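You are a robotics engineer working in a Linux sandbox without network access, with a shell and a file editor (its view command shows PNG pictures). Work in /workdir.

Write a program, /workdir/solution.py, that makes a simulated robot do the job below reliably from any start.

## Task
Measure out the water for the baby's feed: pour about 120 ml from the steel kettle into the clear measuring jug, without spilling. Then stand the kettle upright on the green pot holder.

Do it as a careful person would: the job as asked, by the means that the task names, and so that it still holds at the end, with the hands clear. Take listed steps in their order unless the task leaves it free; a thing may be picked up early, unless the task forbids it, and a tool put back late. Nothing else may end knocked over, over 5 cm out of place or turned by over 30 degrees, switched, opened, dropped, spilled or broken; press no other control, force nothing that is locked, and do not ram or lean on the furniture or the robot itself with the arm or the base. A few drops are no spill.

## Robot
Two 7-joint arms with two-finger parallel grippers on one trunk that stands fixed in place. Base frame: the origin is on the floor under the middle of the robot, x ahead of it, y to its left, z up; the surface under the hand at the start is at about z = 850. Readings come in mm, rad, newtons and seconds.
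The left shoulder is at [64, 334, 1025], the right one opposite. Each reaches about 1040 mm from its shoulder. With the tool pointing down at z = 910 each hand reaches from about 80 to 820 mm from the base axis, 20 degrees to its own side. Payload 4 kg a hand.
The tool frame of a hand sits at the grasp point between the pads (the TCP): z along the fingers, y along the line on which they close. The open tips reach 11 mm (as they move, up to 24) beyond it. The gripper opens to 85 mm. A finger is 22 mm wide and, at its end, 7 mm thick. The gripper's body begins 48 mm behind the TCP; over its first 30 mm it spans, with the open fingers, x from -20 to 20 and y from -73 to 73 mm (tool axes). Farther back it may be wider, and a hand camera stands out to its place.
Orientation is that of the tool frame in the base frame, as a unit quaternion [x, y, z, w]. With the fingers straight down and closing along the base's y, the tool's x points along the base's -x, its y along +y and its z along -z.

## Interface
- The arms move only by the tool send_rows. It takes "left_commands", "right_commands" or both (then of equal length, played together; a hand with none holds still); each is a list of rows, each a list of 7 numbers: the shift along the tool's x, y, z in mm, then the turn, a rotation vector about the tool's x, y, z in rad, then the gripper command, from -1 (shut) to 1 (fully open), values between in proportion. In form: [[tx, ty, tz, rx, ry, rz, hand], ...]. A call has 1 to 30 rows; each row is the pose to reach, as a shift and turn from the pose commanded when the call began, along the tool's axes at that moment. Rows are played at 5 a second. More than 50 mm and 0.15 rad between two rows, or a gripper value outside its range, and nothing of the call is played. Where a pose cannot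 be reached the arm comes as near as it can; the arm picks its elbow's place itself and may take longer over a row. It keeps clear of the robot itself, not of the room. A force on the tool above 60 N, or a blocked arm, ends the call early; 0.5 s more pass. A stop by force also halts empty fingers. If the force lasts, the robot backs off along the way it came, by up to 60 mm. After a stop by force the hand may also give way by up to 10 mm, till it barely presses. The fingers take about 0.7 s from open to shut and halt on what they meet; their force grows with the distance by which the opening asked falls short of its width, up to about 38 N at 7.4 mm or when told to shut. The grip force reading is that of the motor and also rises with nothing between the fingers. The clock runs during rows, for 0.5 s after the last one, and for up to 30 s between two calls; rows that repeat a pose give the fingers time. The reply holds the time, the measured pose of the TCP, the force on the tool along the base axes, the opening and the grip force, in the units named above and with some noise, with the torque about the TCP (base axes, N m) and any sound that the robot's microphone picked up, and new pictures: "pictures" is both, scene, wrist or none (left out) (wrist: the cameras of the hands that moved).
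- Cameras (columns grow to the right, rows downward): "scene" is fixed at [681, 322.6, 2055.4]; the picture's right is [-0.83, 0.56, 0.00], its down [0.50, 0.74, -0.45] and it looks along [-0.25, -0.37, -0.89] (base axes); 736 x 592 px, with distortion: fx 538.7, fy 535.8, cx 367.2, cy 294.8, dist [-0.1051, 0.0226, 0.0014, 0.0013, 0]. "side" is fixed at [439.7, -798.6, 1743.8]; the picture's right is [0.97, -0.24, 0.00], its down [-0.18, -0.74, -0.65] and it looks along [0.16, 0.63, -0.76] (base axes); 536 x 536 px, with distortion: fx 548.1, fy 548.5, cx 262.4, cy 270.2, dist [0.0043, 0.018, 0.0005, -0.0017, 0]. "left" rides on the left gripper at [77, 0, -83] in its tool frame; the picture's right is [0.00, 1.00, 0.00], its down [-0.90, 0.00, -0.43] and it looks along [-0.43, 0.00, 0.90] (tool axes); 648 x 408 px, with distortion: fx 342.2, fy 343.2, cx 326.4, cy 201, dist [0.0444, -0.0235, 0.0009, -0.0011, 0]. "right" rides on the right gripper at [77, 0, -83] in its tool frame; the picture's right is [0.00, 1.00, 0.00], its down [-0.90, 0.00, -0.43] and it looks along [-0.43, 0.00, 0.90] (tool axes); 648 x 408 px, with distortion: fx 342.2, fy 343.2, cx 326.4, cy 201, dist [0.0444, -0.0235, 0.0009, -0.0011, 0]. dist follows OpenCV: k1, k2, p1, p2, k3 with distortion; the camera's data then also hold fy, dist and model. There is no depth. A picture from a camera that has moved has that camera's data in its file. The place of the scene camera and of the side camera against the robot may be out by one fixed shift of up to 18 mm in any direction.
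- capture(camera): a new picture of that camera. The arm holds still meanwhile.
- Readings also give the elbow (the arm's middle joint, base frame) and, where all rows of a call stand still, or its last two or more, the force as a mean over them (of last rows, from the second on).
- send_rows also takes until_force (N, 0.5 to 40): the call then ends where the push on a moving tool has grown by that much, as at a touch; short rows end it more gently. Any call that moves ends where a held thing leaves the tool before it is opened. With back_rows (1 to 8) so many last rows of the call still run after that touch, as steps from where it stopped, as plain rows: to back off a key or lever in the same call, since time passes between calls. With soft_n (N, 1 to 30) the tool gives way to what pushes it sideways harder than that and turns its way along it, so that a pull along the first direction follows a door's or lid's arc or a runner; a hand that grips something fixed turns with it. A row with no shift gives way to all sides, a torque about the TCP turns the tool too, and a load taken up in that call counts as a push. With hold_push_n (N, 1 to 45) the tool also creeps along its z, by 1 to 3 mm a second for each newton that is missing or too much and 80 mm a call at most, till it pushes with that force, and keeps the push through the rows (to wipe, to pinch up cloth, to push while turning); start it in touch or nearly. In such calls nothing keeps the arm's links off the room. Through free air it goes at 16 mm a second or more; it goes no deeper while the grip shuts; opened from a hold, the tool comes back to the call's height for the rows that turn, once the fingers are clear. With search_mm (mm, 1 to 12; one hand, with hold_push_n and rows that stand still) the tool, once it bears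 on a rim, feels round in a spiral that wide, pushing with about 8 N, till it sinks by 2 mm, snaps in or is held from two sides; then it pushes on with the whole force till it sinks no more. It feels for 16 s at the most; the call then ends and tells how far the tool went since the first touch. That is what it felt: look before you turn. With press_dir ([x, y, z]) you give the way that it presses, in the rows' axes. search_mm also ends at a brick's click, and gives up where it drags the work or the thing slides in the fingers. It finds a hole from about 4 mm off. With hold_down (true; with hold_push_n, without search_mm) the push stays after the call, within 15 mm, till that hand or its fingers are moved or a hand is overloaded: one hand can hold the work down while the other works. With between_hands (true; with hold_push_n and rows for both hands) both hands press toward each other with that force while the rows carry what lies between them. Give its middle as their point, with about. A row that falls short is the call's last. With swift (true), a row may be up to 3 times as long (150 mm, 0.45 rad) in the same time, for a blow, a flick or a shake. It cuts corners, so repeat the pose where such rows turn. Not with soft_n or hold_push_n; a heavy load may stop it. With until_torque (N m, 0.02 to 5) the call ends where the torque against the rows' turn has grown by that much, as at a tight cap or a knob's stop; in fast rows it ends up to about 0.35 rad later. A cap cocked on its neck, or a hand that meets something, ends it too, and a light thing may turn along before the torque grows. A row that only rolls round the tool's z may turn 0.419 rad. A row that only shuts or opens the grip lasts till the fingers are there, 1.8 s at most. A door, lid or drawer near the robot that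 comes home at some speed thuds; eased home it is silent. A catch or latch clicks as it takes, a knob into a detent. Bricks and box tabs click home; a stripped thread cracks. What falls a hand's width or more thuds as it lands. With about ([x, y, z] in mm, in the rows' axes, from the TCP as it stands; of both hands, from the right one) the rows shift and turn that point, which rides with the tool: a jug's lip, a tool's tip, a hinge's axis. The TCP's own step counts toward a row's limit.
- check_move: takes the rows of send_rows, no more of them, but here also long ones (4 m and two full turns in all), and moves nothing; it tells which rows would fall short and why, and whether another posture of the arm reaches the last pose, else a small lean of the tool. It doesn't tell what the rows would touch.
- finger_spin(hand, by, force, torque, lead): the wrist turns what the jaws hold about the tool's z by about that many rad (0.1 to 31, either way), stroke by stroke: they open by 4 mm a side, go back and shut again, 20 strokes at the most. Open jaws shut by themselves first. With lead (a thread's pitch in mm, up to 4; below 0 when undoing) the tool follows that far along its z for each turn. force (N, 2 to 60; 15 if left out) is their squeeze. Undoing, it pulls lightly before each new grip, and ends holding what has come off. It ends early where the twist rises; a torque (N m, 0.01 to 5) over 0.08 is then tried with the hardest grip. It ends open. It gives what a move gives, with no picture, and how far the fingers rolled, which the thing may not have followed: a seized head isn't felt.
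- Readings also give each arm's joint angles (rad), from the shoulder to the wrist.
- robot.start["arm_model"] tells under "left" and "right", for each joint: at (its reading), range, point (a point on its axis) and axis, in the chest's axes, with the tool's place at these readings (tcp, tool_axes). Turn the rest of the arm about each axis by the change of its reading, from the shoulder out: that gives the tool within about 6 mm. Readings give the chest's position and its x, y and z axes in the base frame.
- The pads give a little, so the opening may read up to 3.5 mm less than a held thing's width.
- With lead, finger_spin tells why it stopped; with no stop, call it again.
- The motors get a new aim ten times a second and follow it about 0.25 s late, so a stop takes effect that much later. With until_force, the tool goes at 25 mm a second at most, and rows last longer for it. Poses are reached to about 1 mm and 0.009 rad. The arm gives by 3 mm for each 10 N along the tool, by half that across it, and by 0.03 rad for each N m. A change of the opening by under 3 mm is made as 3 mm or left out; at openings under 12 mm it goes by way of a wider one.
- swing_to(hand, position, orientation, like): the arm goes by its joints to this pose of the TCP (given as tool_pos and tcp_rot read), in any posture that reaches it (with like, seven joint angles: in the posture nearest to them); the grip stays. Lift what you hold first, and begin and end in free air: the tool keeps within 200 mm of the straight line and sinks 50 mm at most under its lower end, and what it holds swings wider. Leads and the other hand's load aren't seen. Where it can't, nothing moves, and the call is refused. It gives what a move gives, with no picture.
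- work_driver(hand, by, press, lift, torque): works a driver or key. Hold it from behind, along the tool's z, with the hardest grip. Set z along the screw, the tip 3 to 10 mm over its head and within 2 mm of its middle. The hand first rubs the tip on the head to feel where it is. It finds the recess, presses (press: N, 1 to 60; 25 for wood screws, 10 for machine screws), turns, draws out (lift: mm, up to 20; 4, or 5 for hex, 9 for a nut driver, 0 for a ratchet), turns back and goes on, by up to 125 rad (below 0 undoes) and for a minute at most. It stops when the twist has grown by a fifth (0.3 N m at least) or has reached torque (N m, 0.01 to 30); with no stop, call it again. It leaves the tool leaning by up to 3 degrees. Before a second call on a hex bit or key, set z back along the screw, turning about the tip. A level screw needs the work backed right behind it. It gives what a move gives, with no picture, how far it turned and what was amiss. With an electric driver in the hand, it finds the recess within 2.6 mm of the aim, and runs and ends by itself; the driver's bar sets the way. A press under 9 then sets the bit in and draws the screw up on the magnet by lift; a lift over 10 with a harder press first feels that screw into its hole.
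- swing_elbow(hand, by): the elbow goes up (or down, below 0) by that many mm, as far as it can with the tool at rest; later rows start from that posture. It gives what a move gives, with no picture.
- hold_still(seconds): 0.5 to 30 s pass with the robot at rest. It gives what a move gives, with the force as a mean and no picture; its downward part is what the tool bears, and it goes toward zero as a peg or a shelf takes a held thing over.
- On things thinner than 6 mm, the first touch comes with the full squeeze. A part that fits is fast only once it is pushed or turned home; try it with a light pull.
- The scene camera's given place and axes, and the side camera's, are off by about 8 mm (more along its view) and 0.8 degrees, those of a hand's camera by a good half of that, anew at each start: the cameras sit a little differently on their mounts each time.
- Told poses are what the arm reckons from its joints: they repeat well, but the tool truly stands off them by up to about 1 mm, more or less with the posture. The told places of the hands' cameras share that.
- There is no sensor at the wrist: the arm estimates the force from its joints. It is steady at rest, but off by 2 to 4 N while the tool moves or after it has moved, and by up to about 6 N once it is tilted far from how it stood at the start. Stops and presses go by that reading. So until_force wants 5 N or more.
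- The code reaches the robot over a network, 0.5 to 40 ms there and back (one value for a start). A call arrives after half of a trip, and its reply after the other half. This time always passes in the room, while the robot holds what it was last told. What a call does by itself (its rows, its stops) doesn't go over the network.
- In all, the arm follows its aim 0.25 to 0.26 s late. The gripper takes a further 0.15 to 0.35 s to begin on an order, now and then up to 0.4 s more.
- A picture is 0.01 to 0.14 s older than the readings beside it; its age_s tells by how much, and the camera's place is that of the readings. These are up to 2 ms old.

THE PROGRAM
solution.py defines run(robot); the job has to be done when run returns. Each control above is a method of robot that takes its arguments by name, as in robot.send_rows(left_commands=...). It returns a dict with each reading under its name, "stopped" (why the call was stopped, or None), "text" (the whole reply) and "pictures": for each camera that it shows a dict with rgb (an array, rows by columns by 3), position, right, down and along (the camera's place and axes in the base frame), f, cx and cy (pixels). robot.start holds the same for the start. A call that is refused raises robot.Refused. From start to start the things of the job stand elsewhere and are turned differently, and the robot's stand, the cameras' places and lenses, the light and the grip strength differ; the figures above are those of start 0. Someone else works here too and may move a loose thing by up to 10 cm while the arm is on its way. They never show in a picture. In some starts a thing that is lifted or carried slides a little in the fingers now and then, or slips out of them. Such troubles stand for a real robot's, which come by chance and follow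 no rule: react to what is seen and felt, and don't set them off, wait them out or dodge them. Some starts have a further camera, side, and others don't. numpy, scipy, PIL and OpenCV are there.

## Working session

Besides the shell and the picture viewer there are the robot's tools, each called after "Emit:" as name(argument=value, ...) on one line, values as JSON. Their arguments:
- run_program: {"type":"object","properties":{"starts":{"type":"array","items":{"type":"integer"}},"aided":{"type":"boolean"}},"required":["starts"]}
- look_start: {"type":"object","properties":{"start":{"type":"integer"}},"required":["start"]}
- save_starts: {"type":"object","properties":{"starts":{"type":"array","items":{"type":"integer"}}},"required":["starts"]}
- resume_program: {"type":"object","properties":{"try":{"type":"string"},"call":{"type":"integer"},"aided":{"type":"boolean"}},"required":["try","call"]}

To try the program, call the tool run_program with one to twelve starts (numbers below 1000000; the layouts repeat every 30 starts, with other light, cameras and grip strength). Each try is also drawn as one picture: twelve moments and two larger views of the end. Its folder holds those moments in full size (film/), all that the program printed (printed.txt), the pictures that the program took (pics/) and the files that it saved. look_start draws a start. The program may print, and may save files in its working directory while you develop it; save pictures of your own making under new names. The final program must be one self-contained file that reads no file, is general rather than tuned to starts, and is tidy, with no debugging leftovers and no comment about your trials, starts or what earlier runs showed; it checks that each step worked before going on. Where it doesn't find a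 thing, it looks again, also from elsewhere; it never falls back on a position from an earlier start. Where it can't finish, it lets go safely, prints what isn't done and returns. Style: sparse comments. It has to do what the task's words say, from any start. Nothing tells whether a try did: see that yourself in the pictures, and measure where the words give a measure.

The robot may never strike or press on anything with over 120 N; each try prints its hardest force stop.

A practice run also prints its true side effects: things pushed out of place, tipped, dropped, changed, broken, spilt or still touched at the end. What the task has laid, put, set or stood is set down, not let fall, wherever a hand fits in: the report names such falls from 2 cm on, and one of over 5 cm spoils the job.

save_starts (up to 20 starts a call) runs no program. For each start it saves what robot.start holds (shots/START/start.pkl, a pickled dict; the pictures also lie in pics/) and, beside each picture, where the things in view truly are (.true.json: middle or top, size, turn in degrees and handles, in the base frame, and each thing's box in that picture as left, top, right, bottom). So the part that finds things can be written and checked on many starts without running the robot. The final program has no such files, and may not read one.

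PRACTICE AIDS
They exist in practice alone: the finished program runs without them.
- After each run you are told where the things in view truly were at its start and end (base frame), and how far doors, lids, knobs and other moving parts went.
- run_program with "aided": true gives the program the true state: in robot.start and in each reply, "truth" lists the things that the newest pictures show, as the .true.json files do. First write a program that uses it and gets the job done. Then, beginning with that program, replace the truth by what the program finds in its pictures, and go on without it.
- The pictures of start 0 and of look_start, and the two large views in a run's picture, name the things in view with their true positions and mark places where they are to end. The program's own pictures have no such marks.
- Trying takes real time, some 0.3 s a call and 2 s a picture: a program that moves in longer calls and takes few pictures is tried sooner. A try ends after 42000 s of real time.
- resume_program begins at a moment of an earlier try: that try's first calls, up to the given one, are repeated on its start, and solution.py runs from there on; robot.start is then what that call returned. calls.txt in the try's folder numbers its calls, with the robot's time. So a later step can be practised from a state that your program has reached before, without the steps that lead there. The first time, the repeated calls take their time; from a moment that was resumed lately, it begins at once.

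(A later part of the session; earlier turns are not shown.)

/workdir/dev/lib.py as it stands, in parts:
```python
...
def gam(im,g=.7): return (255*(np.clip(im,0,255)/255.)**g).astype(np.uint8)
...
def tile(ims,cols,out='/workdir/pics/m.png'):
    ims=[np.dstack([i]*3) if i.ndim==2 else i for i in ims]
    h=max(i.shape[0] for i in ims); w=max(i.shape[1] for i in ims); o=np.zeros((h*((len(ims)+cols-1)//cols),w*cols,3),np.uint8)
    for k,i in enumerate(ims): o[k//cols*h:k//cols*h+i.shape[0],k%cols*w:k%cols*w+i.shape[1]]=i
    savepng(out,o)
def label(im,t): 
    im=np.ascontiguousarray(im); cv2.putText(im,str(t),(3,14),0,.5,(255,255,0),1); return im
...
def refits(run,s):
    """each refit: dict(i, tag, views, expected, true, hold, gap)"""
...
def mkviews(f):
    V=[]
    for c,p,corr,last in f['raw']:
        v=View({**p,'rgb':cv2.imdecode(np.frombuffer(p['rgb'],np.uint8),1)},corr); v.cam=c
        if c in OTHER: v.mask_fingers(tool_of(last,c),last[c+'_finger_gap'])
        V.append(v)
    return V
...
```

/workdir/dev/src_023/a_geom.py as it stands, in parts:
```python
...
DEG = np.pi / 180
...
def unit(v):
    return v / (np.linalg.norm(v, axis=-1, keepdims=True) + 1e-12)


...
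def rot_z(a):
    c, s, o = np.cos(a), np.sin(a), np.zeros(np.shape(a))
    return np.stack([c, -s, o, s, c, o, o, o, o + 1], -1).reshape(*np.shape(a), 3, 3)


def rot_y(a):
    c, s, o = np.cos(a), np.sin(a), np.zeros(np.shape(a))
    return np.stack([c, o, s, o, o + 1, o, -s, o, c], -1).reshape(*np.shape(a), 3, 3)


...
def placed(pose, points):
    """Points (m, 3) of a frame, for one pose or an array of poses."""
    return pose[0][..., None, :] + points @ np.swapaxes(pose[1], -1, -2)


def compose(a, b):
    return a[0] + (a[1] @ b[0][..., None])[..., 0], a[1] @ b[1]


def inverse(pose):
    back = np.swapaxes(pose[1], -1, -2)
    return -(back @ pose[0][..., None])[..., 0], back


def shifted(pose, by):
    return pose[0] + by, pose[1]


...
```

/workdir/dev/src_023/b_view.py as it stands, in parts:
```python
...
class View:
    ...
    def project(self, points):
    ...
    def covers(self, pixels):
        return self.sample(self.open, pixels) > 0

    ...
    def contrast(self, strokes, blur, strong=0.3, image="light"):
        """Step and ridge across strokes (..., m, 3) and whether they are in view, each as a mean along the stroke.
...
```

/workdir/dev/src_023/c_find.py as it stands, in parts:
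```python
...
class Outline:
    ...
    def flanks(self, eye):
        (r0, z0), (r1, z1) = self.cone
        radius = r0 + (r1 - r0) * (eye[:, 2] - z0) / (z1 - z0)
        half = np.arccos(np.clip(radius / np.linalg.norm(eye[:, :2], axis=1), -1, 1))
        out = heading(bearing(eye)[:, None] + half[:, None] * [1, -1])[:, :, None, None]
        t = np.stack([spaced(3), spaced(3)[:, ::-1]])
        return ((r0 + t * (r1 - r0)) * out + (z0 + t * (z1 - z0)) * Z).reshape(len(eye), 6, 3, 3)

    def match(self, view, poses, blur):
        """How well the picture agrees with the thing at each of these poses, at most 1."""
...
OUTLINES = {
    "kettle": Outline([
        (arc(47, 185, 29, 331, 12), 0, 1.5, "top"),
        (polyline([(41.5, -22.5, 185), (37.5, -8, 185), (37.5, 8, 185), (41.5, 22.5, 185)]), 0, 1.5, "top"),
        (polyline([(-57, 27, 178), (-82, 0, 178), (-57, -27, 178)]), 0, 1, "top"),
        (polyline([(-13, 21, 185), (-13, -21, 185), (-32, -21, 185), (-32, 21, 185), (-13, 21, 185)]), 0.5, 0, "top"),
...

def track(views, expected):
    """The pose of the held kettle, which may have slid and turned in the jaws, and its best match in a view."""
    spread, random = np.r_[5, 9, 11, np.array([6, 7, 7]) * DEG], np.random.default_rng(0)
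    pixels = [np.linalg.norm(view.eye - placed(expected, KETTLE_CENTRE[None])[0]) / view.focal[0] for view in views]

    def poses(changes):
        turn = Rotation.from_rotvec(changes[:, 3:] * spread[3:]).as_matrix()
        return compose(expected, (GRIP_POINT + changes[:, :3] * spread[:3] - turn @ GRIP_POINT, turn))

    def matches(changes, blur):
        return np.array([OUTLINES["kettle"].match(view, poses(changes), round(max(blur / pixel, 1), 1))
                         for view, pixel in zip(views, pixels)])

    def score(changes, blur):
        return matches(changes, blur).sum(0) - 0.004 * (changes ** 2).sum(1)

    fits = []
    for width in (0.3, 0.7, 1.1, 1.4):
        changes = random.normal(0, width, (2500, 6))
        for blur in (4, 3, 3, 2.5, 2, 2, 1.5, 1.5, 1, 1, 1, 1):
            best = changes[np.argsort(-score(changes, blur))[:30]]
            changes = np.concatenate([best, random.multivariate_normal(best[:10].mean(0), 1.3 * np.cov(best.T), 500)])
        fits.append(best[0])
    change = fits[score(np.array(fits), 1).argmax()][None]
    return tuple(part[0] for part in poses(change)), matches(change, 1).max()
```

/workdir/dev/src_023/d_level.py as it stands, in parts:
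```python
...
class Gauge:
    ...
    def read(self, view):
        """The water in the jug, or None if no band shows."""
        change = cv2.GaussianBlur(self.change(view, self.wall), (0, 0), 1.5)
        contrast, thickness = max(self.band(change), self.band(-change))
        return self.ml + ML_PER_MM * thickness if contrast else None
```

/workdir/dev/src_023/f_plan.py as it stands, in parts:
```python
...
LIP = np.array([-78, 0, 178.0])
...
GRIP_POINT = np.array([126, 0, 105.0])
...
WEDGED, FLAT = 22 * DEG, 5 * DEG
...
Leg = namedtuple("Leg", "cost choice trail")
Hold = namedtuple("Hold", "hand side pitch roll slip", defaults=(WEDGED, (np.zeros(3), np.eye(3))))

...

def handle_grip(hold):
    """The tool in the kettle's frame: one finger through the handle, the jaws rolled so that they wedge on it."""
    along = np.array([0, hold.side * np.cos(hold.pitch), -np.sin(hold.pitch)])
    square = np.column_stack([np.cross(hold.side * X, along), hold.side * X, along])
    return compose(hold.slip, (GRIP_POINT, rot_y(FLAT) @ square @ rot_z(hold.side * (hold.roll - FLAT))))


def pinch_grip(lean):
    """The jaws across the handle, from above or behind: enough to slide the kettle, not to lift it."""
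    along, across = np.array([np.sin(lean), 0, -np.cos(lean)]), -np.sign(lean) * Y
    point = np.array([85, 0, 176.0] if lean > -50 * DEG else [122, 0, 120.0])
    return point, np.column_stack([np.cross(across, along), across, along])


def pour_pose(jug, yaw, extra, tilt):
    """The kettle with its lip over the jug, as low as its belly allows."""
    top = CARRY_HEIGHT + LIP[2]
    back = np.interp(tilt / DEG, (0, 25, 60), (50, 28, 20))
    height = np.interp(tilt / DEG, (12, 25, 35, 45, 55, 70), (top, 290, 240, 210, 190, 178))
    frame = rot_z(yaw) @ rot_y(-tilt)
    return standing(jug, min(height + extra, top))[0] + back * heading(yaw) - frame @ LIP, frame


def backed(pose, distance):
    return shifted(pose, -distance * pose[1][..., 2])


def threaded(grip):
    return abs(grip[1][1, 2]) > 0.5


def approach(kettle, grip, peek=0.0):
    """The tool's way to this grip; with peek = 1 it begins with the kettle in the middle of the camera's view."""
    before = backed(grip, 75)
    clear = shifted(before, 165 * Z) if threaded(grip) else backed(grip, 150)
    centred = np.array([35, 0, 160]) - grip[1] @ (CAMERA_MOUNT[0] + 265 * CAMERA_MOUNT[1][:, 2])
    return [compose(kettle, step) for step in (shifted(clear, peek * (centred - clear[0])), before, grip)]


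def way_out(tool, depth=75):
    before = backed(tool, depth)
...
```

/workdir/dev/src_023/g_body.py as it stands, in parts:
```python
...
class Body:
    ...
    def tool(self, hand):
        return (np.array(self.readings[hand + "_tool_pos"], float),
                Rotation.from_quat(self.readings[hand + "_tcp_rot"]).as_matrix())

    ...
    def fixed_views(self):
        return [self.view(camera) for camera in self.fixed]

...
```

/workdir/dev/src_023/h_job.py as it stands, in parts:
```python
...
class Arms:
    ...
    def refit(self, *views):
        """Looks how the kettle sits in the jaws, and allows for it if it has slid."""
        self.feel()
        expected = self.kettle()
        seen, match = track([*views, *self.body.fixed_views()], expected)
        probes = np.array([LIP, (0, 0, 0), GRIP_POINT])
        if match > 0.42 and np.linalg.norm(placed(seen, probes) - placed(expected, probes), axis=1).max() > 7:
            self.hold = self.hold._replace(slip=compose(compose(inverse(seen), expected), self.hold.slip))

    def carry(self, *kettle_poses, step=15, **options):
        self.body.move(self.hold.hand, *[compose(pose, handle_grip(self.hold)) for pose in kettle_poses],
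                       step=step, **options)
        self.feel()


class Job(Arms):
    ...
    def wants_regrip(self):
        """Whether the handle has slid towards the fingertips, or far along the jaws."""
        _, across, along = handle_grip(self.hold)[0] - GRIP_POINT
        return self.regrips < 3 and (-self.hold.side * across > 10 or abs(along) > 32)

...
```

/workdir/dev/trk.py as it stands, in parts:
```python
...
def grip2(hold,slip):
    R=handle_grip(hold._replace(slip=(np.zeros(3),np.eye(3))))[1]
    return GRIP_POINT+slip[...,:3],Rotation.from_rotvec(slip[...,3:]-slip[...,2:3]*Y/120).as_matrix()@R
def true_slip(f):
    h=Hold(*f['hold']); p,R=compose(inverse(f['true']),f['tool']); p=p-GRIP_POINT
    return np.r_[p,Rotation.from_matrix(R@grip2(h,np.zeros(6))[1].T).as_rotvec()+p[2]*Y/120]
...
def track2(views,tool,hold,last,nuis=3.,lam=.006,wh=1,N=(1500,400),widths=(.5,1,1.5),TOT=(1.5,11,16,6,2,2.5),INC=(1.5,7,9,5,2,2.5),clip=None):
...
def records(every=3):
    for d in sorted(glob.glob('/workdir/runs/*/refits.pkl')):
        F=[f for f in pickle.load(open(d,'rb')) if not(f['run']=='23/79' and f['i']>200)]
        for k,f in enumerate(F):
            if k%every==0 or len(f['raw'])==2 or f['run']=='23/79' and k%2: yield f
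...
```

```bash
cd /workdir; export OMP_NUM_THREADS=1; cat > /tmp/a.py <<'EOF'
__name__='x'; exec(open('/workdir/dev/trk.py').read())
ims=[]
def strokes_im(v,pose,o,size=340):
    eye=((v.eye-pose[0])@pose[1])[None]; f=(unit(eye-o.middles)*o.normals).sum(-1)>0.05
    pix=np.linalg.norm(v.eye-pose[0])/v.focal[0]; b=round(max(1/pix,1),1)
    S=placed(pose,o.strokes.reshape(-1,3)).reshape(-1,3,3); st,ri,_=v.contrast(S,b); sc=(o.step*st+o.ridge*ri)/(o.step+o.ridge)
    F=placed(pose,o.flanks(eye).reshape(-1,3)).reshape(-1,3,3); st=v.contrast(F,b)[0]
    S=np.r_[S[f],F]; sc=np.r_[sc[f],np.maximum(st,-.5*st)]
    uv=v.project(S); ok=uv[v.covers(uv)]; lo=np.maximum(ok.min(0)-25,0).astype(int); hi=(ok.max(0)+25).astype(int); z=size/max(hi-lo)
    c=cv2.resize(gam(v.rgb)[lo[1]:hi[1],lo[0]:hi[0]],None,fx=z,fy=z,interpolation=cv2.INTER_CUBIC)
    for u,s in zip(uv,sc):
        for p in (u-lo+.5)*z-.5: cv2.circle(c,(int(round(p[0])),int(round(p[1]))),1,(0,255,0) if s>.4 else (255,255,0) if s>.1 else (255,0,0),-1)
    return c
for f in records(1):
    if (f['run'],f['i']) in [('23/79',155),('21/43',141),('23/82',163)]:
        h=Hold(*f['hold']); V=mkviews(f); s,m,n=track2(V,f['tool'],h,true_slip(f),widths=(.3,.6)); k=compose(f['tool'],inverse(grip2(h,s)))
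        for i,v in enumerate(V): ims.append(label(strokes_im(v,shifted(k,n[2*i:2*i+2]@v.axes.T[:2]),OUTLINES['kettle']),'%s %.2f'%(f['run'],m[i])))
tile(ims,3)
EOF
python /tmp/a.py
```

```text
(no output)
```

View /workdir/pics/m.png

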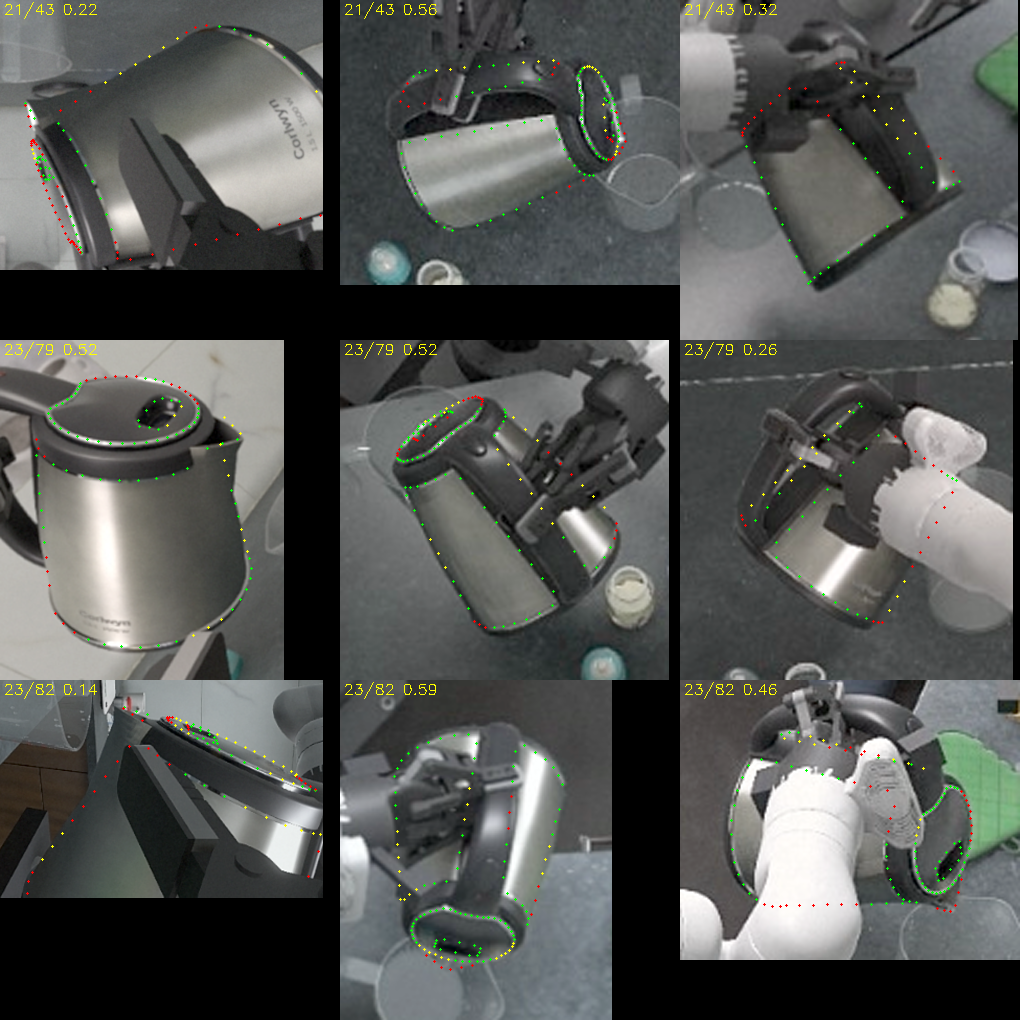

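```bash
cd /workdir; export OMP_NUM_THREADS=1; python - <<'EOF'
import re
s=open('src/c_find.py').read()
s=s[:s.index('\n\ndef track(')]
open('src/c_find.py','w').write(s)
s=open('src/f_plan.py').read()
s=s.replace('''defaults=(WEDGED, (np.zeros(3), np.eye(3))))''','''defaults=(WEDGED, np.zeros(6)))''')
old=s[s.index('def handle_grip'):s.index('def pinch_grip')]
new='''def handle_grip(hold):
    """The tool in the kettle's frame: one finger through the handle, the jaws rolled so that they wedge on it.

    The slip is a shift and a turn from there; jaws that slide up also follow the handle's curve.
    """
    along = np.array([0, hold.side * np.cos(hold.pitch), -np.sin(hold.pitch)])
    square = np.column_stack([np.cross(hold.side * X, along), hold.side * X, along])
    turn = Rotation.from_rotvec(hold.slip[..., 3:] + (FLAT - hold.slip[..., 2:3] / 120) * Y).as_matrix()
    return GRIP_POINT + hold.slip[..., :3], turn @ square @ rot_z(hold.side * (hold.roll - FLAT))


def track(views, tool, hold):
    """The hold with the slip that these views show; each view may be off by a little shift of its own."""
    likely, possible = np.array([(1.5, 7, 9, 5, 2, 2.5), (1.5, 11, 16, 6, 2, 2.5)]) * np.repeat([1, DEG], 3)
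    pixels = [np.linalg.norm(view.eye - tool[0]) / view.focal[0] for view in views]
    random = np.random.default_rng(0)

    def slipped(guesses):
        return hold._replace(slip=hold.slip + guesses[..., :6] * likely)

    def kettle(guesses):
        return compose(tool, inverse(handle_grip(slipped(guesses))))

    def distance(*guesses):
        return np.linalg.norm(np.subtract(*placed(kettle(np.array(guesses)), np.array([LIP, 0 * Z, GRIP_POINT]))), axis=1).max()

    def matches(guesses, blur):
        poses, shifts = kettle(guesses), np.split(3 * guesses[:, 6:], len(views), 1)
        return np.array([OUTLINES["kettle"].match(view, shifted(poses, shift @ view.axes.T[:2]), round(max(blur / pixel, 1), 1))
                         for view, shift, pixel in zip(views, shifts, pixels)])

    def score(guesses, blur):
        oddness = (guesses ** 2).sum(1) + ((slipped(guesses).slip / possible) ** 2).sum(1)
        return matches(guesses, blur).sum(0) - 0.006 * oddness

    fits = np.zeros((0, 6 + 2 * len(views)))
    for width in (0.5, 1, 1.5, 2) * 3:
        guesses = random.normal(0, 1, (1500, fits.shape[1]))
        guesses[:, 1:4] *= width
        for blur in (4, 3, 3, 2.5, 2, 2, 1.5, 1.5, 1, 1, 1, 1):
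            best = guesses[np.argsort(-score(guesses, blur))[:40]]
            guesses = np.concatenate([best, random.multivariate_normal(best[:12].mean(0), 1.3 * np.cov(best.T), 400)])
        fits = np.vstack([fits, best[0]])
        fit = fits[score(fits, 1).argmax()]
        # A small change is believed at once, a large one only when a long search has found nothing better.
        if len(fits) >= 3 and distance(fit, 0 * fit) < 4 + 2 * len(fits):
            break
    return slipped(fit) if matches(fit[None], 1).max() > 0.42 and distance(fit, 0 * fit) > 6 else hold


'''
s=s.replace(old,new); open('src/f_plan.py','w').write(s)
s=open('src/h_job.py').read()
old=s[s.index('        expected = self.kettle()\n        seen, match'):s.index('    def carry(')]
s=s.replace(old,'''        self.hold = track([*views, *self.body.fixed_views()], self.body.tool(self.hold.hand), self.hold)

''')
s=s.replace("_, across, along = handle_grip(self.hold)[0] - GRIP_POINT","across, along = self.hold.slip[1:3]")
open('src/h_job.py','w').write(s)
EOF
cat > dev/trk.py <<'EOF'
import sys,os
exec(open('/workdir/dev/lib.py').read())
U=np.r_[1,1,1,DEG,DEG,DEG]
def hold_of(f,slip=np.zeros(6)): return Hold(*f['hold'][:4],slip)
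def true_slip(f):
    p,R=compose(inverse(f['true']),f['tool']); p=p-GRIP_POINT
    return np.r_[p,Rotation.from_matrix(R@handle_grip(hold_of(f))[1].T@rot_y(FLAT)).as_rotvec()+(p[2]/120-FLAT)*Y]
def records(every=3):
    for d in sorted(glob.glob('/workdir/runs/*/refits.pkl')):
        F=[f for f in pickle.load(open(d,'rb')) if not(f['run']=='23/79' and f['i']>200)]
        for k,f in enumerate(F):
            if k%every==0 or len(f['raw'])==2 and k%2 or f['run']=='23/79': yield f
if __name__=='__main__':
    name=only=sys.argv[1]; out=[]; rng=np.random.default_rng(int(sys.argv[2])); t0=time.time()
    for f in records(6):
        V=mkviews(f); ts=true_slip(f); h=hold_of(f,ts+rng.normal(0,1,6)*np.array([.7,6,7,3.5,1.5,1.5])*U)
        if only=='noside': V=V[:-1]
        g=track(V,f['tool'],h); P=np.array([LIP,[0,0,0]])
        err=[np.linalg.norm(placed(compose(f['tool'],inverse(handle_grip(x))),P)-placed(f['true'],P),axis=1).max() for x in (h,g)]
        out.append((f['run'],f['i'],len(f['raw']),*err,(g.slip-ts)/U))
    for k in (2,3):
        E=np.array([o[3:5] for o in out if o[2]==k])
        if len(E): print(name,k,len(E),'before',np.percentile(E[:,0],(50,90,100)).round(),'after',np.percentile(E[:,1],(50,75,90,97,100)).round(1),'%.1fs'%((time.time()-t0)/len(out)))
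    for o in sorted(out,key=lambda o:-o[4])[:6]: print('  ',o[0],o[1],o[2],'%.0f -> %.0f'%o[3:5],o[5].round())
EOF
(python dev/trk.py all 1 > /tmp/ta.txt 2>&1 &  python dev/trk.py noside 2 > /tmp/tb.txt 2>&1; wait); cat /tmp/ta.txt /tmp/tb.txt
```

```text
all 2 64 before [12. 22. 31.] after [ 3.7  4.4  6.3  7.1 11.5] 2.9s
all 3 98 before [13. 22. 27.] after [ 3.5  4.8  6.3  9.7 13.5] 2.9s
   23/79 171 3 9 -> 13 [ -1.  -5. -14.   2.  -1.  -4.]
   21/31 222 2 12 -> 12 [ 0.  5.  2. -3.  1. -1.]
   23/79 175 3 11 -> 11 [  0.  -6. -13.   2.  -2.  -3.]
   23/79 183 3 12 -> 11 [ -1.  -5. -11.   2.  -1.  -3.]
   23/79 179 3 15 -> 10 [ -0.   4. -10.  -0.  -1.   3.]
   23/82 163 3 26 -> 8 [ 0.  5.  0.  1. -0. -1.]
noside 2 64 before [13. 20. 28.] after [ 4.1  5.2  7.7  9.9 15.5] 1.8s
noside 3 98 before [13. 22. 32.] after [ 3.9  5.5  6.3 10.2 17.9] 1.8s
   23/79 197 3 19 -> 18 [  0.   2. -17.  -1.   1.   1.]
   23/79 63 2 16 -> 16 [ 2. -9.  2. -3.  1. -0.]
   23/79 89 2 12 -> 15 [ 2. -8.  5. -4.  1. -0.]
   23/79 171 3 19 -> 14 [ -1.   1. -14.  -2.  -1.   2.]
   23/79 175 3 21 -> 13 [ -1.  -3. -12.   2.  -1.  -3.]
   23/79 183 3 18 -> 10 [ -0.   0. -11.   1.  -1.   2.]
```

```bash
cd /workdir; export OMP_NUM_THREADS=1; sed -i 's/np.split(3 \* guesses\[:, 6:\]/np.split(4 * guesses[:, 6:]/' src/f_plan.py; cat > dev/replay.py <<'EOF'
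__name__='x'; exec(open('/workdir/dev/trk.py').read())
for a in sys.argv[2:]:
    run,s=a.split('/'); F=pickle.load(open(f'/workdir/runs/0{run}_start{s}/refits.pkl','rb')); slip=np.zeros(6); o=[]; t0=time.time()
    for f in F:
        if a=='23/79' and f['i']>290: break
        if f['tag'].startswith('take'): slip=np.zeros(6)
        V=mkviews(f); g=track(V[:-1] if sys.argv[1]=='noside' else V,f['tool'],hold_of(f,slip)); P=np.array([LIP,[0,0,0]])
        e=np.linalg.norm(placed(compose(f['tool'],inverse(handle_grip(g))),P)-placed(f['true'],P),axis=1).max()
        o.append('%.0f%s'%(e,'*' if (g.slip!=slip).any() else '')); slip=g.slip
    print(a,sys.argv[1],' '.join(o),'%.1fs'%((time.time()-t0)/len(o)),flush=True)
EOF
(python dev/replay.py all 23/79 23/72 23/63 23/82 23/70 21/43 21/57 23/85 > /tmp/ta.txt 2>&1 &  python dev/replay.py noside 23/79 23/72 23/63 23/82 23/70 21/43 21/57 23/85 > /tmp/tb.txt 2>&1; wait); cat /tmp/ta.txt /tmp/tb.txt
```

```text
Still running in the background as job /tmp/bash_jobs.1000/34513a9bba57 (pid 2747).
```

```bash
cd /workdir; cat /tmp/ta.txt /tmp/tb.txt; for s in 63 65 70 71 72 74 77 82 85 88 89; do echo "$s: $(grep READ runs/023_start$s/printed.txt | awk '{printf "%s@%s ",$4,$7}')"; done; grep -v -E "find |track |speckle|READ" runs/023_start71/printed.txt | cut -c1-130 | sed -n 12,70p
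```

```text
23/79 all 5* 6* 4* 6 5 5* 5 5 5 4* 5 5* 5 5 5* 5 4 5 4 5 4 5 6* 9 13* 14 12* 8* 7 5* 4* 5 4* 4* 6 7* 3* 7 7 5 5* 9 2.6s
23/72 all 3* 4 5 4 4 4* 4 3 4 3* 2 5* 4* 5 4 4 4 3 5 4 5 5 5 2* 2 3 3 4* 5 4 3* 4* 2* 2.2s
23/63 all 4* 7 3* 4 4 4 4 5 5 2* 3 3 3 3 2 2 2 2 3 2 1 1 2 3* 3 3 2* 3* 4 3* 4 6* 6 2.3s
23/82 all 3* 5 5 6 5 5 7 7 7 4* 4 6 4* 4* 4 4 5 5 4 8* 4* 6* 6 5* 4 7* 8 4* 4 7* 10 2.4s
23/70 all 7 4* 3* 3 4 3 4 5* 7 8 5* 4 4 5 4 5 12* 13 4* 7* 8 4* 7* 8 7 13* 13 13* 5* 5 6 6 2* 1 3* 3 6* 7 2.4s
21/43 all 8 4* 4 5 4 4 4 4* 4* 3 5 6 2* 3 11* 12 5* 12* 12 6* 5 5* 5 5 5* 5 2* 5* 4* 2.6s
21/57 all 4* 4 5* 5 6 6 4* 4 3* 3 3 4 5* 5 5 5 5 5 3* 2 2 2 2 3 5 5 5 4* 4* 5 2.2s
23/85 all 5 4* 5 5 6 3 4 5 5 5 4 7 7 7 3* 2 2 2 2 2 3 2 3 3 4 3* 4* 4 4 3* 3 6 7 1.9s
23/79 noside 5* 6* 14* 14 9* 6 4* 6 6* 5 8* 7 7 6 6* 6 5 6 6 6 5 6 6* 9 13* 14 11* 7* 6 5* 4* 4* 3 4* 7 5* 4* 8 7 5 4* 9 1.7s
23/72 noside 3* 5 5 5 4 6 3* 4 3 5* 4 5* 4* 4 4 4 4 3 5 4 5 6* 15* 15 9* 10 9 15* 10* 10 4* 6* 6 1.5s
23/63 noside 9 3* 2 3 3 4 2 3 5 3* 4 4 4 4 2 3 3 3 4 3 2 1 2 3* 3 3 7 5 6 3* 5 4* 4 1.3s
23/82 noside 3* 6 3* 3 3 3 5 5 5 5* 3* 6 6* 5 4 4* 5 4 6* 7 6* 6* 7 3* 3 8* 9 4* 5 7* 10 1.7s
23/70 noside 7 4* 4* 3 4 4 3* 5 7 8 5* 4 4 5 4 5 6 7* 4* 8* 7* 4* 11* 21* 22 21* 21 12* 7* 8* 7 2 2* 3 2* 2 3* 4 1.7s
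21/43 noside 8 5* 5* 5 5 6 5* 5 4* 3 6 5 2* 3 4 5 3 3 4 4 3 4* 5 5 4* 3 5* 10* 4* 1.8s
21/57 noside 5 5 6 6 6* 6 6 6 4* 3 3 4 5* 5 6 6 5 6 4* 3* 3 3 3 3 4 3* 3 5* 5* 6 1.7s
23/85 noside 5 5* 6 8* 7 3* 3 4* 4 5 5 8 8 8 8 8 7 8 6 7 8 8 7 8 7 4* 5 5* 4 9 9 3 2 1.3s
63: -1@63.1 34@65.0 57@66.3 91@67.9 107@66.5 112@66.8 126@67.0 129@67.0 126@-0.0 126@-0.0 
65: -1@62.9 47@64.8 79@66.2 107@67.1 124@67.2 121@67.2 121@0.0 124@0.0 
70: -1@63.3 -1@65.2 -1@67.1 -1@70.4 21@70.5 38@72.0 76@72.4 95@71.0 116@71.6 124@71.5 126@71.5 126@1.7 122@1.7 
71: -1@34.5 -1@36.4 -1@38.3 -1@40.2 -1@40.8 -1@42.7 -1@44.1 -1@46.0 -1@47.9 -1@49.8 -1@51.6 -1@53.5 -1@55.4 -1@57.3 -1@59.1 -1@61.0 -1@60.6 -1@62.5 -1@64.4 -1@66.3 47@68.1 76@69.5 100@70.5 119@67.9 119@67.9 121@1.4 119@1.4 
72: -1@67.7 24@66.9 67@68.4 95@69.6 95@70.1 95@71.0 98@71.0 110@71.6 117@71.8 117@71.8 117@0.9 117@0.9 
74: -1@63.7 -1@63.9 50@63.8 86@65.2 114@65.8 126@65.7 128@65.7 126@0.6 126@0.6 
77: -1@61.8 22@63.7 66@65.2 97@66.5 119@66.9 116@66.9 128@66.8 126@66.8 124@0.9 126@0.9 
82: -1@61.2 -1@63.0 64@64.9 88@66.2 107@65.1 122@65.3 124@65.3 126@-0.0 128@-0.0 
85: -1@64.9 40@66.8 66@68.1 97@69.6 109@70.0 121@68.2 121@68.2 119@0.0 119@0.0 
88: -1@60.5 31@62.4 66@63.8 104@65.1 114@65.3 124@65.4 126@65.4 131@0.0 133@0.0 
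89: -1@59.7 -1@61.6 34@63.4 62@64.8 100@66.3 114@66.5 124@66.6 126@66.6 124@0.0 129@0.0 
61.4 #25   correction 3 [-8.5  6.8  1.5] [-0.6 -0.2  0.5]
61.4 #27 > take_kettle
61.4 #27   plan_grasp 0 99.0 3.8s
61.4 #27 > tow_kettle
61.4 #27   plan_tow 1238 4.7 11.9s
91.1 #29   travel tow_kettle right 973 ('4.7', [[[797.11, -202.9, 1.1], [600.69, -277.19, 1.1]]]) 0.1s
91.1 #29 > reach right
107.3 #39   shut 41.7 18.7
112.0 #39 MOVED electric kettle [807.0, -176.0, 946.0] 63.0 [619.0, -251.0, 946.0] 66.0 send_rows
118.5 #43 > search kettle
120.7 #44   travel search right 308 ('0.0', np.float64(4.71238898038469)) 0.1s
124.4 #47 > take_kettle
124.4 #47   plan_grasp 39 2.5 7.3s
138.5 #49   travel rest right 1 ('0.0', None) 0.0s
147.9 #52   travel take_kettle left 21 ('2.5', ('left', -1, np.float64(0.20943951023931956))) 0.1s
147.9 #52 > reach left
163.3 #62   shut 27.5 20.7
170.4 #67 > pour
188.3 #75   travel pour left 27 ('0.2', [1.05, 0]) 0.3s
194.0 #77   travel set_up_gauge right 197 ('0.3', np.float64(4.71238898038469)) 0.1s
196.5 #79   as seen 0.51 [-2. -4.  0.] jug [599. 100.] -24 err [2. 1. 1.]
196.5 #79   glare 0.31
196.5 #81 > seek_flow right
233.8 #112 > sip right
503.2 #288 > put_on_holder
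508.5 #290   travel rest right 1 ('0.0', None) 0.0s
525.4 #300   travel put_on_holder left 54 ('0.0', [595.93, 425.6, 2.88]) 0.4s
530.6 #302   travel put_on_holder right 2 ('3.9', np.float64(5.235987755982989)) 0.0s
533.9 #306 > land 12.0
546.5 #315 STOP send_rows stopped in row 13 (left hand): the force on the tool changed by as much as was asked; the commanded pose
546.5 #316   released; tool z 978.9 1101.8
559.5 #321   travel rest right 1 ('0.0', None) 0.0s
559.5 #321 > search kettle
561.6 #322   travel search left 307 ('0.0', np.float64(3.9269908169872414)) 0.1s
574.9 #328   travel rest left 1 ('0.0', None) 0.0s
The jug holds about 119 ml.
574.9 #328 calls 329 cpu 177
```

```bash
cd /workdir; grep -v -E "find |track |speckle|READ" runs/023_start79/printed.txt | cut -c1-200 | tail -28; grep -v -E "find |speckle|READ" runs/023_start77/printed.txt | cut -c1-200 | tail -16; cat dev/mock.py
```

```text
214.5 #96   as seen 0.87 [ 2. -0. -3.] jug [ 358. -513.] -137 err [ 1. -1.  0.]
214.5 #96   glare 0.56
214.5 #98 > seek_flow left
309.0 #185 > sip left
527.0 #323 MOVED measuring jug [347.0, -522.0, 922.0] -137.0 [223.0, -228.0, 745.0] -90.0 send_rows
527.0 #323 STOP send_rows stopped in row 17 (right hand): the held thing left the tool; the commanded pose is now the measured one
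532.0 #324 MOVED electric kettle [456.0, -862.0, 953.0] -138.0 [523.0, -878.0, 911.0] -170.0 send_rows
532.0 #324 MOVED measuring jug [223.0, -228.0, 745.0] -90.0 [611.0, 764.0, 51.0] 179.0 send_rows
Trouble: the right hand's move ended early (right hand out of reach, approached as far as the arm can).
532.0 #325 > back_off
533.5 #326   released; tool z 1039.6 1596.1
Trouble: the kettle has slipped out of the hand.
533.5 #326 > back_off
Trouble: the right hand's move ended early (right hand out of reach, approached as far as the arm can).
540.9 #331 > back_off
Trouble: the right hand's move ended early (right hand out of reach, approached as far as the arm can).
544.9 #335 > back_off
Trouble: the right hand's move ended early (right hand out of reach, approached as far as the arm can).
549.0 #339 > give_up
549.0 #339 > back_off
Trouble: the right hand's move ended early (right hand out of reach, approached as far as the arm can).
552.9 #343 > give_up
552.9 #343 > back_off
Trouble: the right hand's move ended early (right hand out of reach, approached as far as the arm can).
The jug holds about 0 ml.
Not done: that is not the 120 ml asked for.
Not done: the kettle does not stand on the pot holder.
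557.0 #347 calls 348 cpu 194
391.7 #240   track 0.82 tilt -2.1 gap 27.2 seen rot [0 0 0] lip [0 1 0] foot [0 0 0] | true rot [ 0 -1 -2] lip [ 1 2 -5] foot [ 5 -1 -3] grip [ 0. -3. -1.] 2.0s
400.9 #243   travel put_on_holder left 85 ('0.0', [794.85, 452.78, 4.71]) 0.4s
400.9 #243   travel put_on_holder right 0 None 0.0s
402.5 #245 > land 12.0
402.5 #247   track 0.83 tilt 0.8 gap 27.6 seen rot [ 1 -2 -1] lip [-2 -4 1] foot [ 4 -1 4] | true rot [ 0 -1 -3] lip [ 1 3 -4] foot [ 5 -1 -2] grip [ 0. -3. -1.] 2.0s
407.2 #250   track 0.86 tilt -0.0 gap 27.6 seen rot [-1 0 -1] lip [-1 3 -1] foot [-1 0 -2] | true rot [-1 0 -2] lip [ 2 8 -7] foot [ 2 1 -7] grip [-1.  1. -8.] 2.0s
415.7 #255 STOP send_rows stopped in row 14 (left hand): the force on the tool changed by as much as was asked; the commanded pose now lies on the row's line, as far along as t
417.1 #256 STOP send_rows stopped in row 4 (left hand): the force on the tool changed by as much as was asked; the commanded pose now lies on the row's line, as far along as th
418.8 #257 STOP send_rows stopped in row 6 (left hand): the force on the tool changed by as much as was asked; the commanded pose now lies on the row's line, as far along as th
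420.3 #258 STOP send_rows stopped in row 5 (left hand): the force on the tool changed by as much as was asked; the commanded pose now lies on the row's line, as far along as th
420.3 #259   released; tool z 962.4 1194.1
428.6 #262 > search kettle
433.4 #264   travel search left 215 ('0.0', np.float64(3.6651914291880923)) 0.1s
445.9 #271   travel rest left 1 ('0.0', None) 0.0s
The jug holds about 126 ml.
445.9 #271 calls 272 cpu 157
# kinematic stand-in for the robot, to exercise the job's logic and planning offline
exec(open('/workdir/dev/lib.py').read())
import traceback
hand_correction=lambda *a: np.zeros(6); View.mask_fingers=lambda *a: None
class Mock:
    class Refused(Exception): pass
    def __init__(s,n,things=None,events={}):
        s.start=start(n); s.r={k:v for k,v in s.start.items() if k!='pictures'}; s.t=0; s.calls=0; s.pics=0
        s.q={h:np.array(s.r[h+'_joint angles']) for h in OTHER}; s.aim={h:tool_of(s.r,h) for h in OTHER}; s.gap=dict.fromkeys(OTHER,85.)
        s.P=things or dict(zip(NAMES,places(truth(n)))); s.K=standing(s.P['kettle']); s.held=None; s.ml=0; s.events=dict(events); s.maxtilt=0
    def reply(s,dt,stopped=None):
        s.t+=dt; s.calls+=1
        if s.held:
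            h,g=s.held; s.K=compose(s.aim[h],inverse(g)); s.P['kettle']=place_of(s.K); tilt=np.arctan2(*s.K[1][2,::2])/DEG
            s.ml+=max((tilt-68)*22-s.ml,0)*(1-np.exp(-dt/3))
        r={'stopped':stopped,'clock':s.t}
        for h in OTHER:
            p,R=s.aim[h]; w=11*(bool(s.held) and s.held[0]==h and s.K[0][2]>COUNTER+s.floor()+1)
            r.update({h+'_tool_pos':p,h+'_tcp_rot':Rotation.from_matrix(R).as_quat(),h+'_joint angles':s.q[h],h+'_finger_gap':s.gap[h],h+'_mean force':[0,0,-w],h+'_grip_force':0})
        return r
    def floor(s): return 12*(apart(s.P['kettle'],s.P['holder'])<150)
    def capture(s,camera): s.pics+=1; return {'pictures':{camera:s.start['pictures'][camera]}}
    def hold_still(s,seconds): return s.reply(seconds)
    def swing_to(s,hand,position,orientation,like):
        s.q[hand]=np.array(like); s.aim[hand]=np.array(position),Rotation.from_quat(orientation).as_matrix(); return s.reply(2)
    def send_rows(s,until_force=None,**k):
        (n,rows),=k.items(); h=n.split('_')[0]; rows=np.array(rows); stopped=None; assert len(rows)<=30 and abs(rows[:,6]).max()<=1
        assert np.linalg.norm(np.diff(np.r_[[np.zeros(7)],rows][:,:3],axis=0),axis=1).max()<=50
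        P=compose(s.aim[h],(rows[:,:3],Rotation.from_rotvec(rows[:,3:6]).as_matrix()))
        if until_force and s.held:
            low=np.nonzero(compose(P,inverse(s.held[1]))[0][:,2]<COUNTER+s.floor())[0]
            if len(low): P=tuple(x[:low[0]+1] for x in P); stopped='touch'
        T,miss=predict(h,s.q[h],[P]); s.q[h]=T[0,-1]; s.aim[h]=P[0][-1],P[1][-1]
        if miss[0]>8 or slack(T[0]).min()<0: print('   MOCK: rows short',h,miss.round(),slack(T[0]).min().round(2))
        o=(rows[-1,6]+1)*42.5
        if o<1 and not s.held:
            g=compose(inverse(s.K),s.aim[h]); pinch=abs(g[1][1,2])<.5
            ok=np.linalg.norm(g[0]-GRIP_POINT)<20 or pinch
            if ok: s.held=h,g
            s.gap[h]=(40 if pinch else 27.4) if ok else 0
        elif o>=1:
            s.gap[h]=o
            if s.held and s.held[0]==h: s.held=None; s.K=standing(s.P['kettle'],s.floor())
        return s.reply(len(P[0])/5+.5,stopped)
def trial(n,things=None,loud=False,moves={}):
    global find,track,Gauge
    m=Mock(n,things); count={}
    def find(view,name,around,radius,height=0,allowed=None):
        count[name]=count.get(name,0)+1
        if (name,count[name]) in moves: m.P[name]=m.P[name]+moves[name,count[name]]; m.K=m.K if m.held else standing(m.P['kettle'])
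        return (m.P[name].copy(),.7) if apart(m.P[name],around)<radius else (np.array(around,float),.1)
    def track(views,expected): return m.K,.7
    class Gauge:
        def __init__(s,v,jug,ml): s.ml=m.ml; s.before=v; s.found=apart(jug,m.P['jug'])<13
        glare=lambda s,c:0
        jug_in_place=lambda s,v:True
        speckle=lambda s,v:.02+.05*(m.ml>s.ml+1)
        def read(s,v): return m.ml
    steps=[]; saved={}
    for f in 'take_kettle tow_kettle pour put_aside put_on_holder back_off give_up search'.split():
        saved[f]=getattr(Job,f); setattr(Job,f,lambda s,*a,f=f:(steps.append(f.replace('_kettle','')[:9]),saved[f](s,*a))[1])
    t=time.time()
    try: run(m)
    except Exception: traceback.print_exc(file=sys.stdout)
    for f in saved: setattr(Job,f,saved[f])
    print(n,'ml %.0f off %.0f'%(m.ml,apart(m.P['kettle'],m.P['holder'])),'t %.0f calls %d pics %d cpu %.0f'%(m.t,m.calls,m.pics,time.time()-t),*steps[3:],flush=True)
    return m
if __name__=='__main__':
    for n in map(int,sys.argv[1:]): trial(n)
```

```bash
cd /workdir; sed -n 80,200p src/a_geom.py; cat src/e_room.py
```

```text
def place_of(pose):
    return np.r_[pose[0][:2], bearing(pose[1][:, 1]) - np.pi / 2]


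def path_through(poses, step=25.0, turn=0.07):
    """Evenly spaced poses along straight legs, without the first."""
    points, frames = [], []
    for (p0, r0), (p1, r1) in zip(poses, poses[1:]):
        spin = Rotation.from_matrix(r0.T @ r1).as_rotvec()
        n = int(max(np.linalg.norm(p1 - p0) / step, np.linalg.norm(spin) / turn)) + 1
        t = np.arange(1, n + 1)[:, None] / n
        points.append(p0 + t * (p1 - p0))
        frames.append(r0 @ Rotation.from_rotvec(t * spin).as_matrix())
    return np.concatenate(points), np.concatenate(frames)


# ---------------------------------------------------------------- the arms

UPPER_ARM, FOREARM, HAND = 420.8, 314.3, 309.5
SHOULDER = {"left": np.array([60, 330, 1024.8]), "right": np.array([60, -330, 1024.8])}
JOINT_SIGN = {"left": np.array([-1, 1, 1, 1, 1, 1, 1]), "right": np.array([1, 1, -1, 1, -1, 1, -1])}
JOINT_MAX = np.array([3.054, 2.199, 3.054, 2.53, 3.054, 2.042, 3.054])
JOINT_MIN = np.where(np.arange(7) == 3, 0.035, -JOINT_MAX)
HAND_BALLS = np.array([[0, -36, 2, 16], [0, 36, 2, 16], [0, -48, -48, 22], [0, 48, -48, 22], [0, 0, -70, 34],
                       [0, 0, -115, 42], [0, 0, -165, 46], [0, 0, -215, 47], [0, 0, -262, 48],
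                       [74, 0, -88, 30], [55, -25, -165, 28], [55, 25, -165, 28]], float)
ARM_RADII = np.r_[HAND_BALLS[:, 3], [50] * 5, [55] * 5]
CAMERA_MOUNT = (np.array([77, 0, -83.0]), np.array([[0, 1, 0], [-0.903, 0, -0.43], [-0.43, 0, 0.903]]).T)


def forward(hand, q):
    """The tool's pose, and a point on and the direction of each joint's axis."""
    a = q * JOINT_SIGN[hand]
    point = np.broadcast_to(SHOULDER[hand], a.shape[:-1] + (3,))
    frame, points, axes = np.eye(3), [], []
    for i, (link, aside) in enumerate(zip((0, UPPER_ARM, 0, FOREARM, 0, HAND, 0), (0, 11.8, 0, -12.8, 0, 0, 0))):
        frame = frame @ (rot_y if i % 2 else rot_z)(a[..., i])
        points.append(point)
        axes.append(frame[..., 2 - i % 2] * JOINT_SIGN[hand][i])
        point = point + link * frame[..., 2] + aside * np.sign(SHOULDER[hand][1]) * frame[..., 1]
    return (point, frame * [-1, -1, 1]), np.stack(points, -2), np.stack(axes, -2)


def postures(hand, pose, swivels=(-40, -15, 15, 40)):
    """Joint angles (n, k, 7) for n poses: each swivel of the elbow, both ways of shoulder and wrist."""
    swivel, shoulder, wrist = np.array(list(product(np.array(swivels) * DEG, (1, -1), (1, -1)))).T
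    reach = (pose[0] - HAND * pose[1][..., 2] - SHOULDER[hand])[:, None]
    line = unit(reach)
    length = np.clip(np.linalg.norm(reach, axis=-1, keepdims=True), 150, UPPER_ARM + FOREARM - 0.01)
    along = (UPPER_ARM ** 2 - FOREARM ** 2 + length ** 2) / (2 * length)
    up = unit(Z - line * line[..., 2:])
    out = np.cross(up, line) * np.sign(SHOULDER[hand][1])
    across = np.cos(swivel)[:, None] * up + np.sin(swivel)[:, None] * out
    elbow = along * line + np.sqrt(UPPER_ARM ** 2 - along ** 2) * across
    a1 = bearing(elbow * shoulder[:, None])
    a2 = shoulder * np.arccos(np.clip(elbow[..., 2] / UPPER_ARM, -1, 1))
    frame = rot_z(a1) @ rot_y(a2)
    fore = (unit(line * length - elbow)[..., None, :] @ frame)[..., 0, :]
    a3, a4 = bearing(fore), np.arccos(np.clip(fore[..., 2], -1, 1))
    rest = np.swapaxes(frame @ rot_z(a3) @ rot_y(a4), -1, -2) @ (pose[1] * [-1, -1, 1])[:, None]
    a5 = bearing(rest[..., 2] * wrist[:, None])
    a6 = wrist * np.arccos(np.clip(rest[..., 2, 2], -1, 1))
    a7 = np.arctan2(wrist * rest[..., 2, 1], -wrist * rest[..., 2, 0])
    return np.stack([a1, a2, a3, a4, a5, a6, a7], -1) * JOINT_SIGN[hand]


def slack(q):
    """Distance to the nearest joint limit; the stretched elbow counts a little earlier."""
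    return np.minimum(q - JOINT_MIN - 0.1 * (np.arange(7) == 3), JOINT_MAX - q).min(-1)


def least_change(hand, q, error, rows=slice(None)):
    """The smallest change of the joints that makes up for these parts of the tool's error (shift, turn)."""
    (tcp, _), origins, axes = forward(hand, q)
    jac = np.concatenate([np.cross(axes, tcp[..., None, :] - origins) / 500, axes], -1)[..., rows]
    gram = np.swapaxes(jac, -1, -2) @ jac + 2e-4 * np.eye(jac.shape[-1])
    error = (error / [500, 500, 500, 1, 1, 1])[..., rows, None]
    return np.clip((jac @ np.linalg.solve(gram, error))[..., 0], -0.25, 0.25)


def predict(hand, q, paths):
    """The joints (n, t, 7) that rows along these paths lead to, and how far they fall short."""
    steps = max(len(p) for p, _ in paths)
    points, frames = (np.array([path[i][np.minimum(np.arange(steps), len(path[i]) - 1)] for path in paths])
                      for i in (0, 1))
    q = np.broadcast_to(q, (len(paths), 7))
    trail, miss = [], np.zeros(len(paths))
    for t in range(steps):
        for _ in range(3):
            tcp, frame = forward(hand, q)[0]
            error = np.concatenate([points[:, t] - tcp, np.cross(frame, frames[:, t], axis=1).sum(-1) / 2], -1)
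            q = q + least_change(hand, q, error)
        miss = np.maximum(miss, np.linalg.norm(error * [1, 1, 1, 300, 300, 300], axis=1))
        trail.append(q)
    return np.stack(trail, 1), miss


def arm_balls(hand, q):
    pose, joints, _ = forward(hand, q)
    shoulder, elbow, wrist = (joints[..., i:i + 1, :] for i in (0, 3, 5))
    t = np.arange(5)[:, None] / 5
    return np.concatenate([placed(pose, HAND_BALLS[:, :3]), wrist + t * (elbow - wrist),
                           elbow + t * (shoulder - elbow)], -2)


def shoulder_torque(hand, q, centre=None, weight=0.0):
    """What the shoulder bears (N m), with a weight (N) at this point of the tool's frame."""
    pose, joints, axes = forward(hand, q)
    shoulder, elbow, wrist = (joints[..., i, :] for i in (0, 3, 5))
    moment = 49.2 * (elbow - shoulder) + 29.8 * (wrist - elbow) + 10.3 * (pose[0] - wrist)
    if weight:
        moment = moment + weight * (pose[0] + pose[1] @ centre - shoulder)
    return np.abs(np.cross(moment, axes[..., 1, :])[..., 2]) / 1000


# ---------------------------------------------------------------- free space

CELL = 5.0
GRID = plane(np.arange(-600, 1500, CELL), np.arange(-1400, 1100, CELL))
# Outlines as upright posts: offset towards the handle, radius, height.
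POSTS = {"kettle": ((0, 85, 60), (0, 70, 195), (-60, 22, 195), (85, 24, 195), (116, 24, 195)),
         "jug": ((0, 61, 146), (-58, 16, 146), (72, 14, 146), (90, 14, 146)),
         "holder": ((0, 115, 14),)}


def disc(centre, radius):
    return apart(GRID, centre) < radius


def distance_to(mask):
    return cv2.distanceTransform((~mask).astype(np.uint8), cv2.DIST_L2, 5) * CELL


def lookup(grid, points):
    cell = np.clip(np.rint((points[..., :2] - GRID[0, 0, :2]) / CELL).astype(int), 0, np.array(grid.shape) - 1)
    return grid[cell[..., 0], cell[..., 1]]


def behind_edge(border, places):
    """How far each cell lies behind the counter's front: the longest straight border between robot and things."""
    lines = []
    for normal in heading(np.arange(-90, 90, 0.5) * DEG):
        nearest = min(place @ normal for place in places)
        votes = np.histogram(GRID[border] @ normal, nearest + np.arange(-350, -20, CELL))[0]
        votes = np.convolve(votes, [1, 1, 1], "same")
        lines.append((votes.max(), nearest - 350 + CELL * votes.argmax(), normal))
    _, offset, normal = max(lines, key=lambda line: line[0])
    return GRID @ normal - offset


class Room:
    """Where the things stand, as (x, y, yaw), and how far it is from anywhere to an obstacle."""

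    def __init__(self):
        self.places, self.layers = {}, {}
        self.footing, self.off_counter = np.zeros((2, *GRID.shape[:2]))

    def put(self, name, place):
        self.places[name] = np.asarray(place, float)
        posts = [(disc(standing(place)[0] + offset * heading(place[2]), radius), top)
                 for offset, radius, top in POSTS[name]]
        self.layers[name] = [(distance_to(np.any([m for m, t in posts if t == top], 0)), top)
                             for top in {t for _, t in posts}]

    def remove(self, name):
        del self.places[name], self.layers[name]

    def may_stand(self, name, places):
        """Which of these places are on the counter; the jug's must not be taken by something else."""
        free = [apart(places, p) > 110 for other, p in self.places.items() if name == "jug" != other]
        return np.all([lookup(self.off_counter, places) < 200, *free], 0)

    def survey(self, views):
        """Wide even patches are bare; the rest is clutter. No wall stands within the counter's hull."""
        anchors = list(self.places.values()) or [550 * X]
        around = np.any([disc(p, 200) & ~disc(p, 140) for p in anchors], 0)
        seen, bare, counter = np.zeros((3, *GRID.shape[:2]), bool)
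        inside = disc(SHOULDER["left"], 600) | disc(SHOULDER["right"], 600)
        for view in views:
            pixels = view.project(GRID)
            colour = np.log(cv2.medianBlur(view.sample(view.rgb, pixels), 5) + np.float32(12))
            even = cv2.morphologyEx(colour, cv2.MORPH_GRADIENT, np.ones((3, 3))).max(2) < 0.16
            patches, count = ndimage.label(ndimage.binary_opening(even & view.covers(pixels), iterations=2))
            counter |= patches == 1 + np.bincount(patches[around], minlength=count + 2)[1:].argmax()
            bare |= counter | (patches > 0) & (np.bincount(patches.ravel())[patches] > 2500)
            seen |= view.covers(pixels)
            for name, place in self.places.items():
                for (offset, radius, top), share in product(POSTS[name], (0, 0.5, 1)):
                    point = standing(place, top * share)[0] + offset * heading(place[2])
                    stretch = (view.eye[2] - COUNTER) / (view.eye[2] - point[2])
                    bare |= disc(view.eye + (point - view.eye) * stretch, radius * stretch + 25)
                    inside |= disc(point, radius + 15)
        self.off_counter = distance_to(counter)
        cells = np.argwhere(inside | counter)[:, ::-1]
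        hull = cv2.fillConvexPoly(np.zeros(inside.shape, np.uint8), cv2.convexHull(cells.astype(np.int32)), 1)
        amid, behind = distance_to(self.off_counter > 160) > 175, GRID[..., 0] < 220
        robot = behind & (np.abs(GRID[..., 1]) < 470)
        clutter = ndimage.binary_opening(~bare & ~robot & (amid | ~seen | behind), iterations=3)
        taken = np.any([disc(p, 70) for p in anchors], 0)
        top = ndimage.binary_fill_holes(distance_to(distance_to(counter | taken) > 60) > 60)
        self.footing = np.minimum(distance_to(~top), behind_edge(~even & (self.off_counter < 20), anchors))
        remote = ~np.any([disc(p, 450) for p in [*anchors, 200 * X]], 0)
        self.layers["room"] = [(distance_to((hull == 0) | disc(-20 * X, 140)), 2000),
                               (distance_to(clutter), 100), (distance_to(clutter & remote), 200)]

    def clearance(self, centres, radii, ignore=()):
        """The smallest gap between these balls (..., m, 3) and the room."""
        height = centres[..., 2] - COUNTER
        gap = height + 500 * ("counter" in ignore)
        for name, layers in self.layers.items():
            for distance, top in layers if name not in ignore else ():
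                gap = np.minimum(gap, np.hypot(lookup(distance, centres), np.maximum(height - top, 0)))
        return (gap - radii).min(-1)
```

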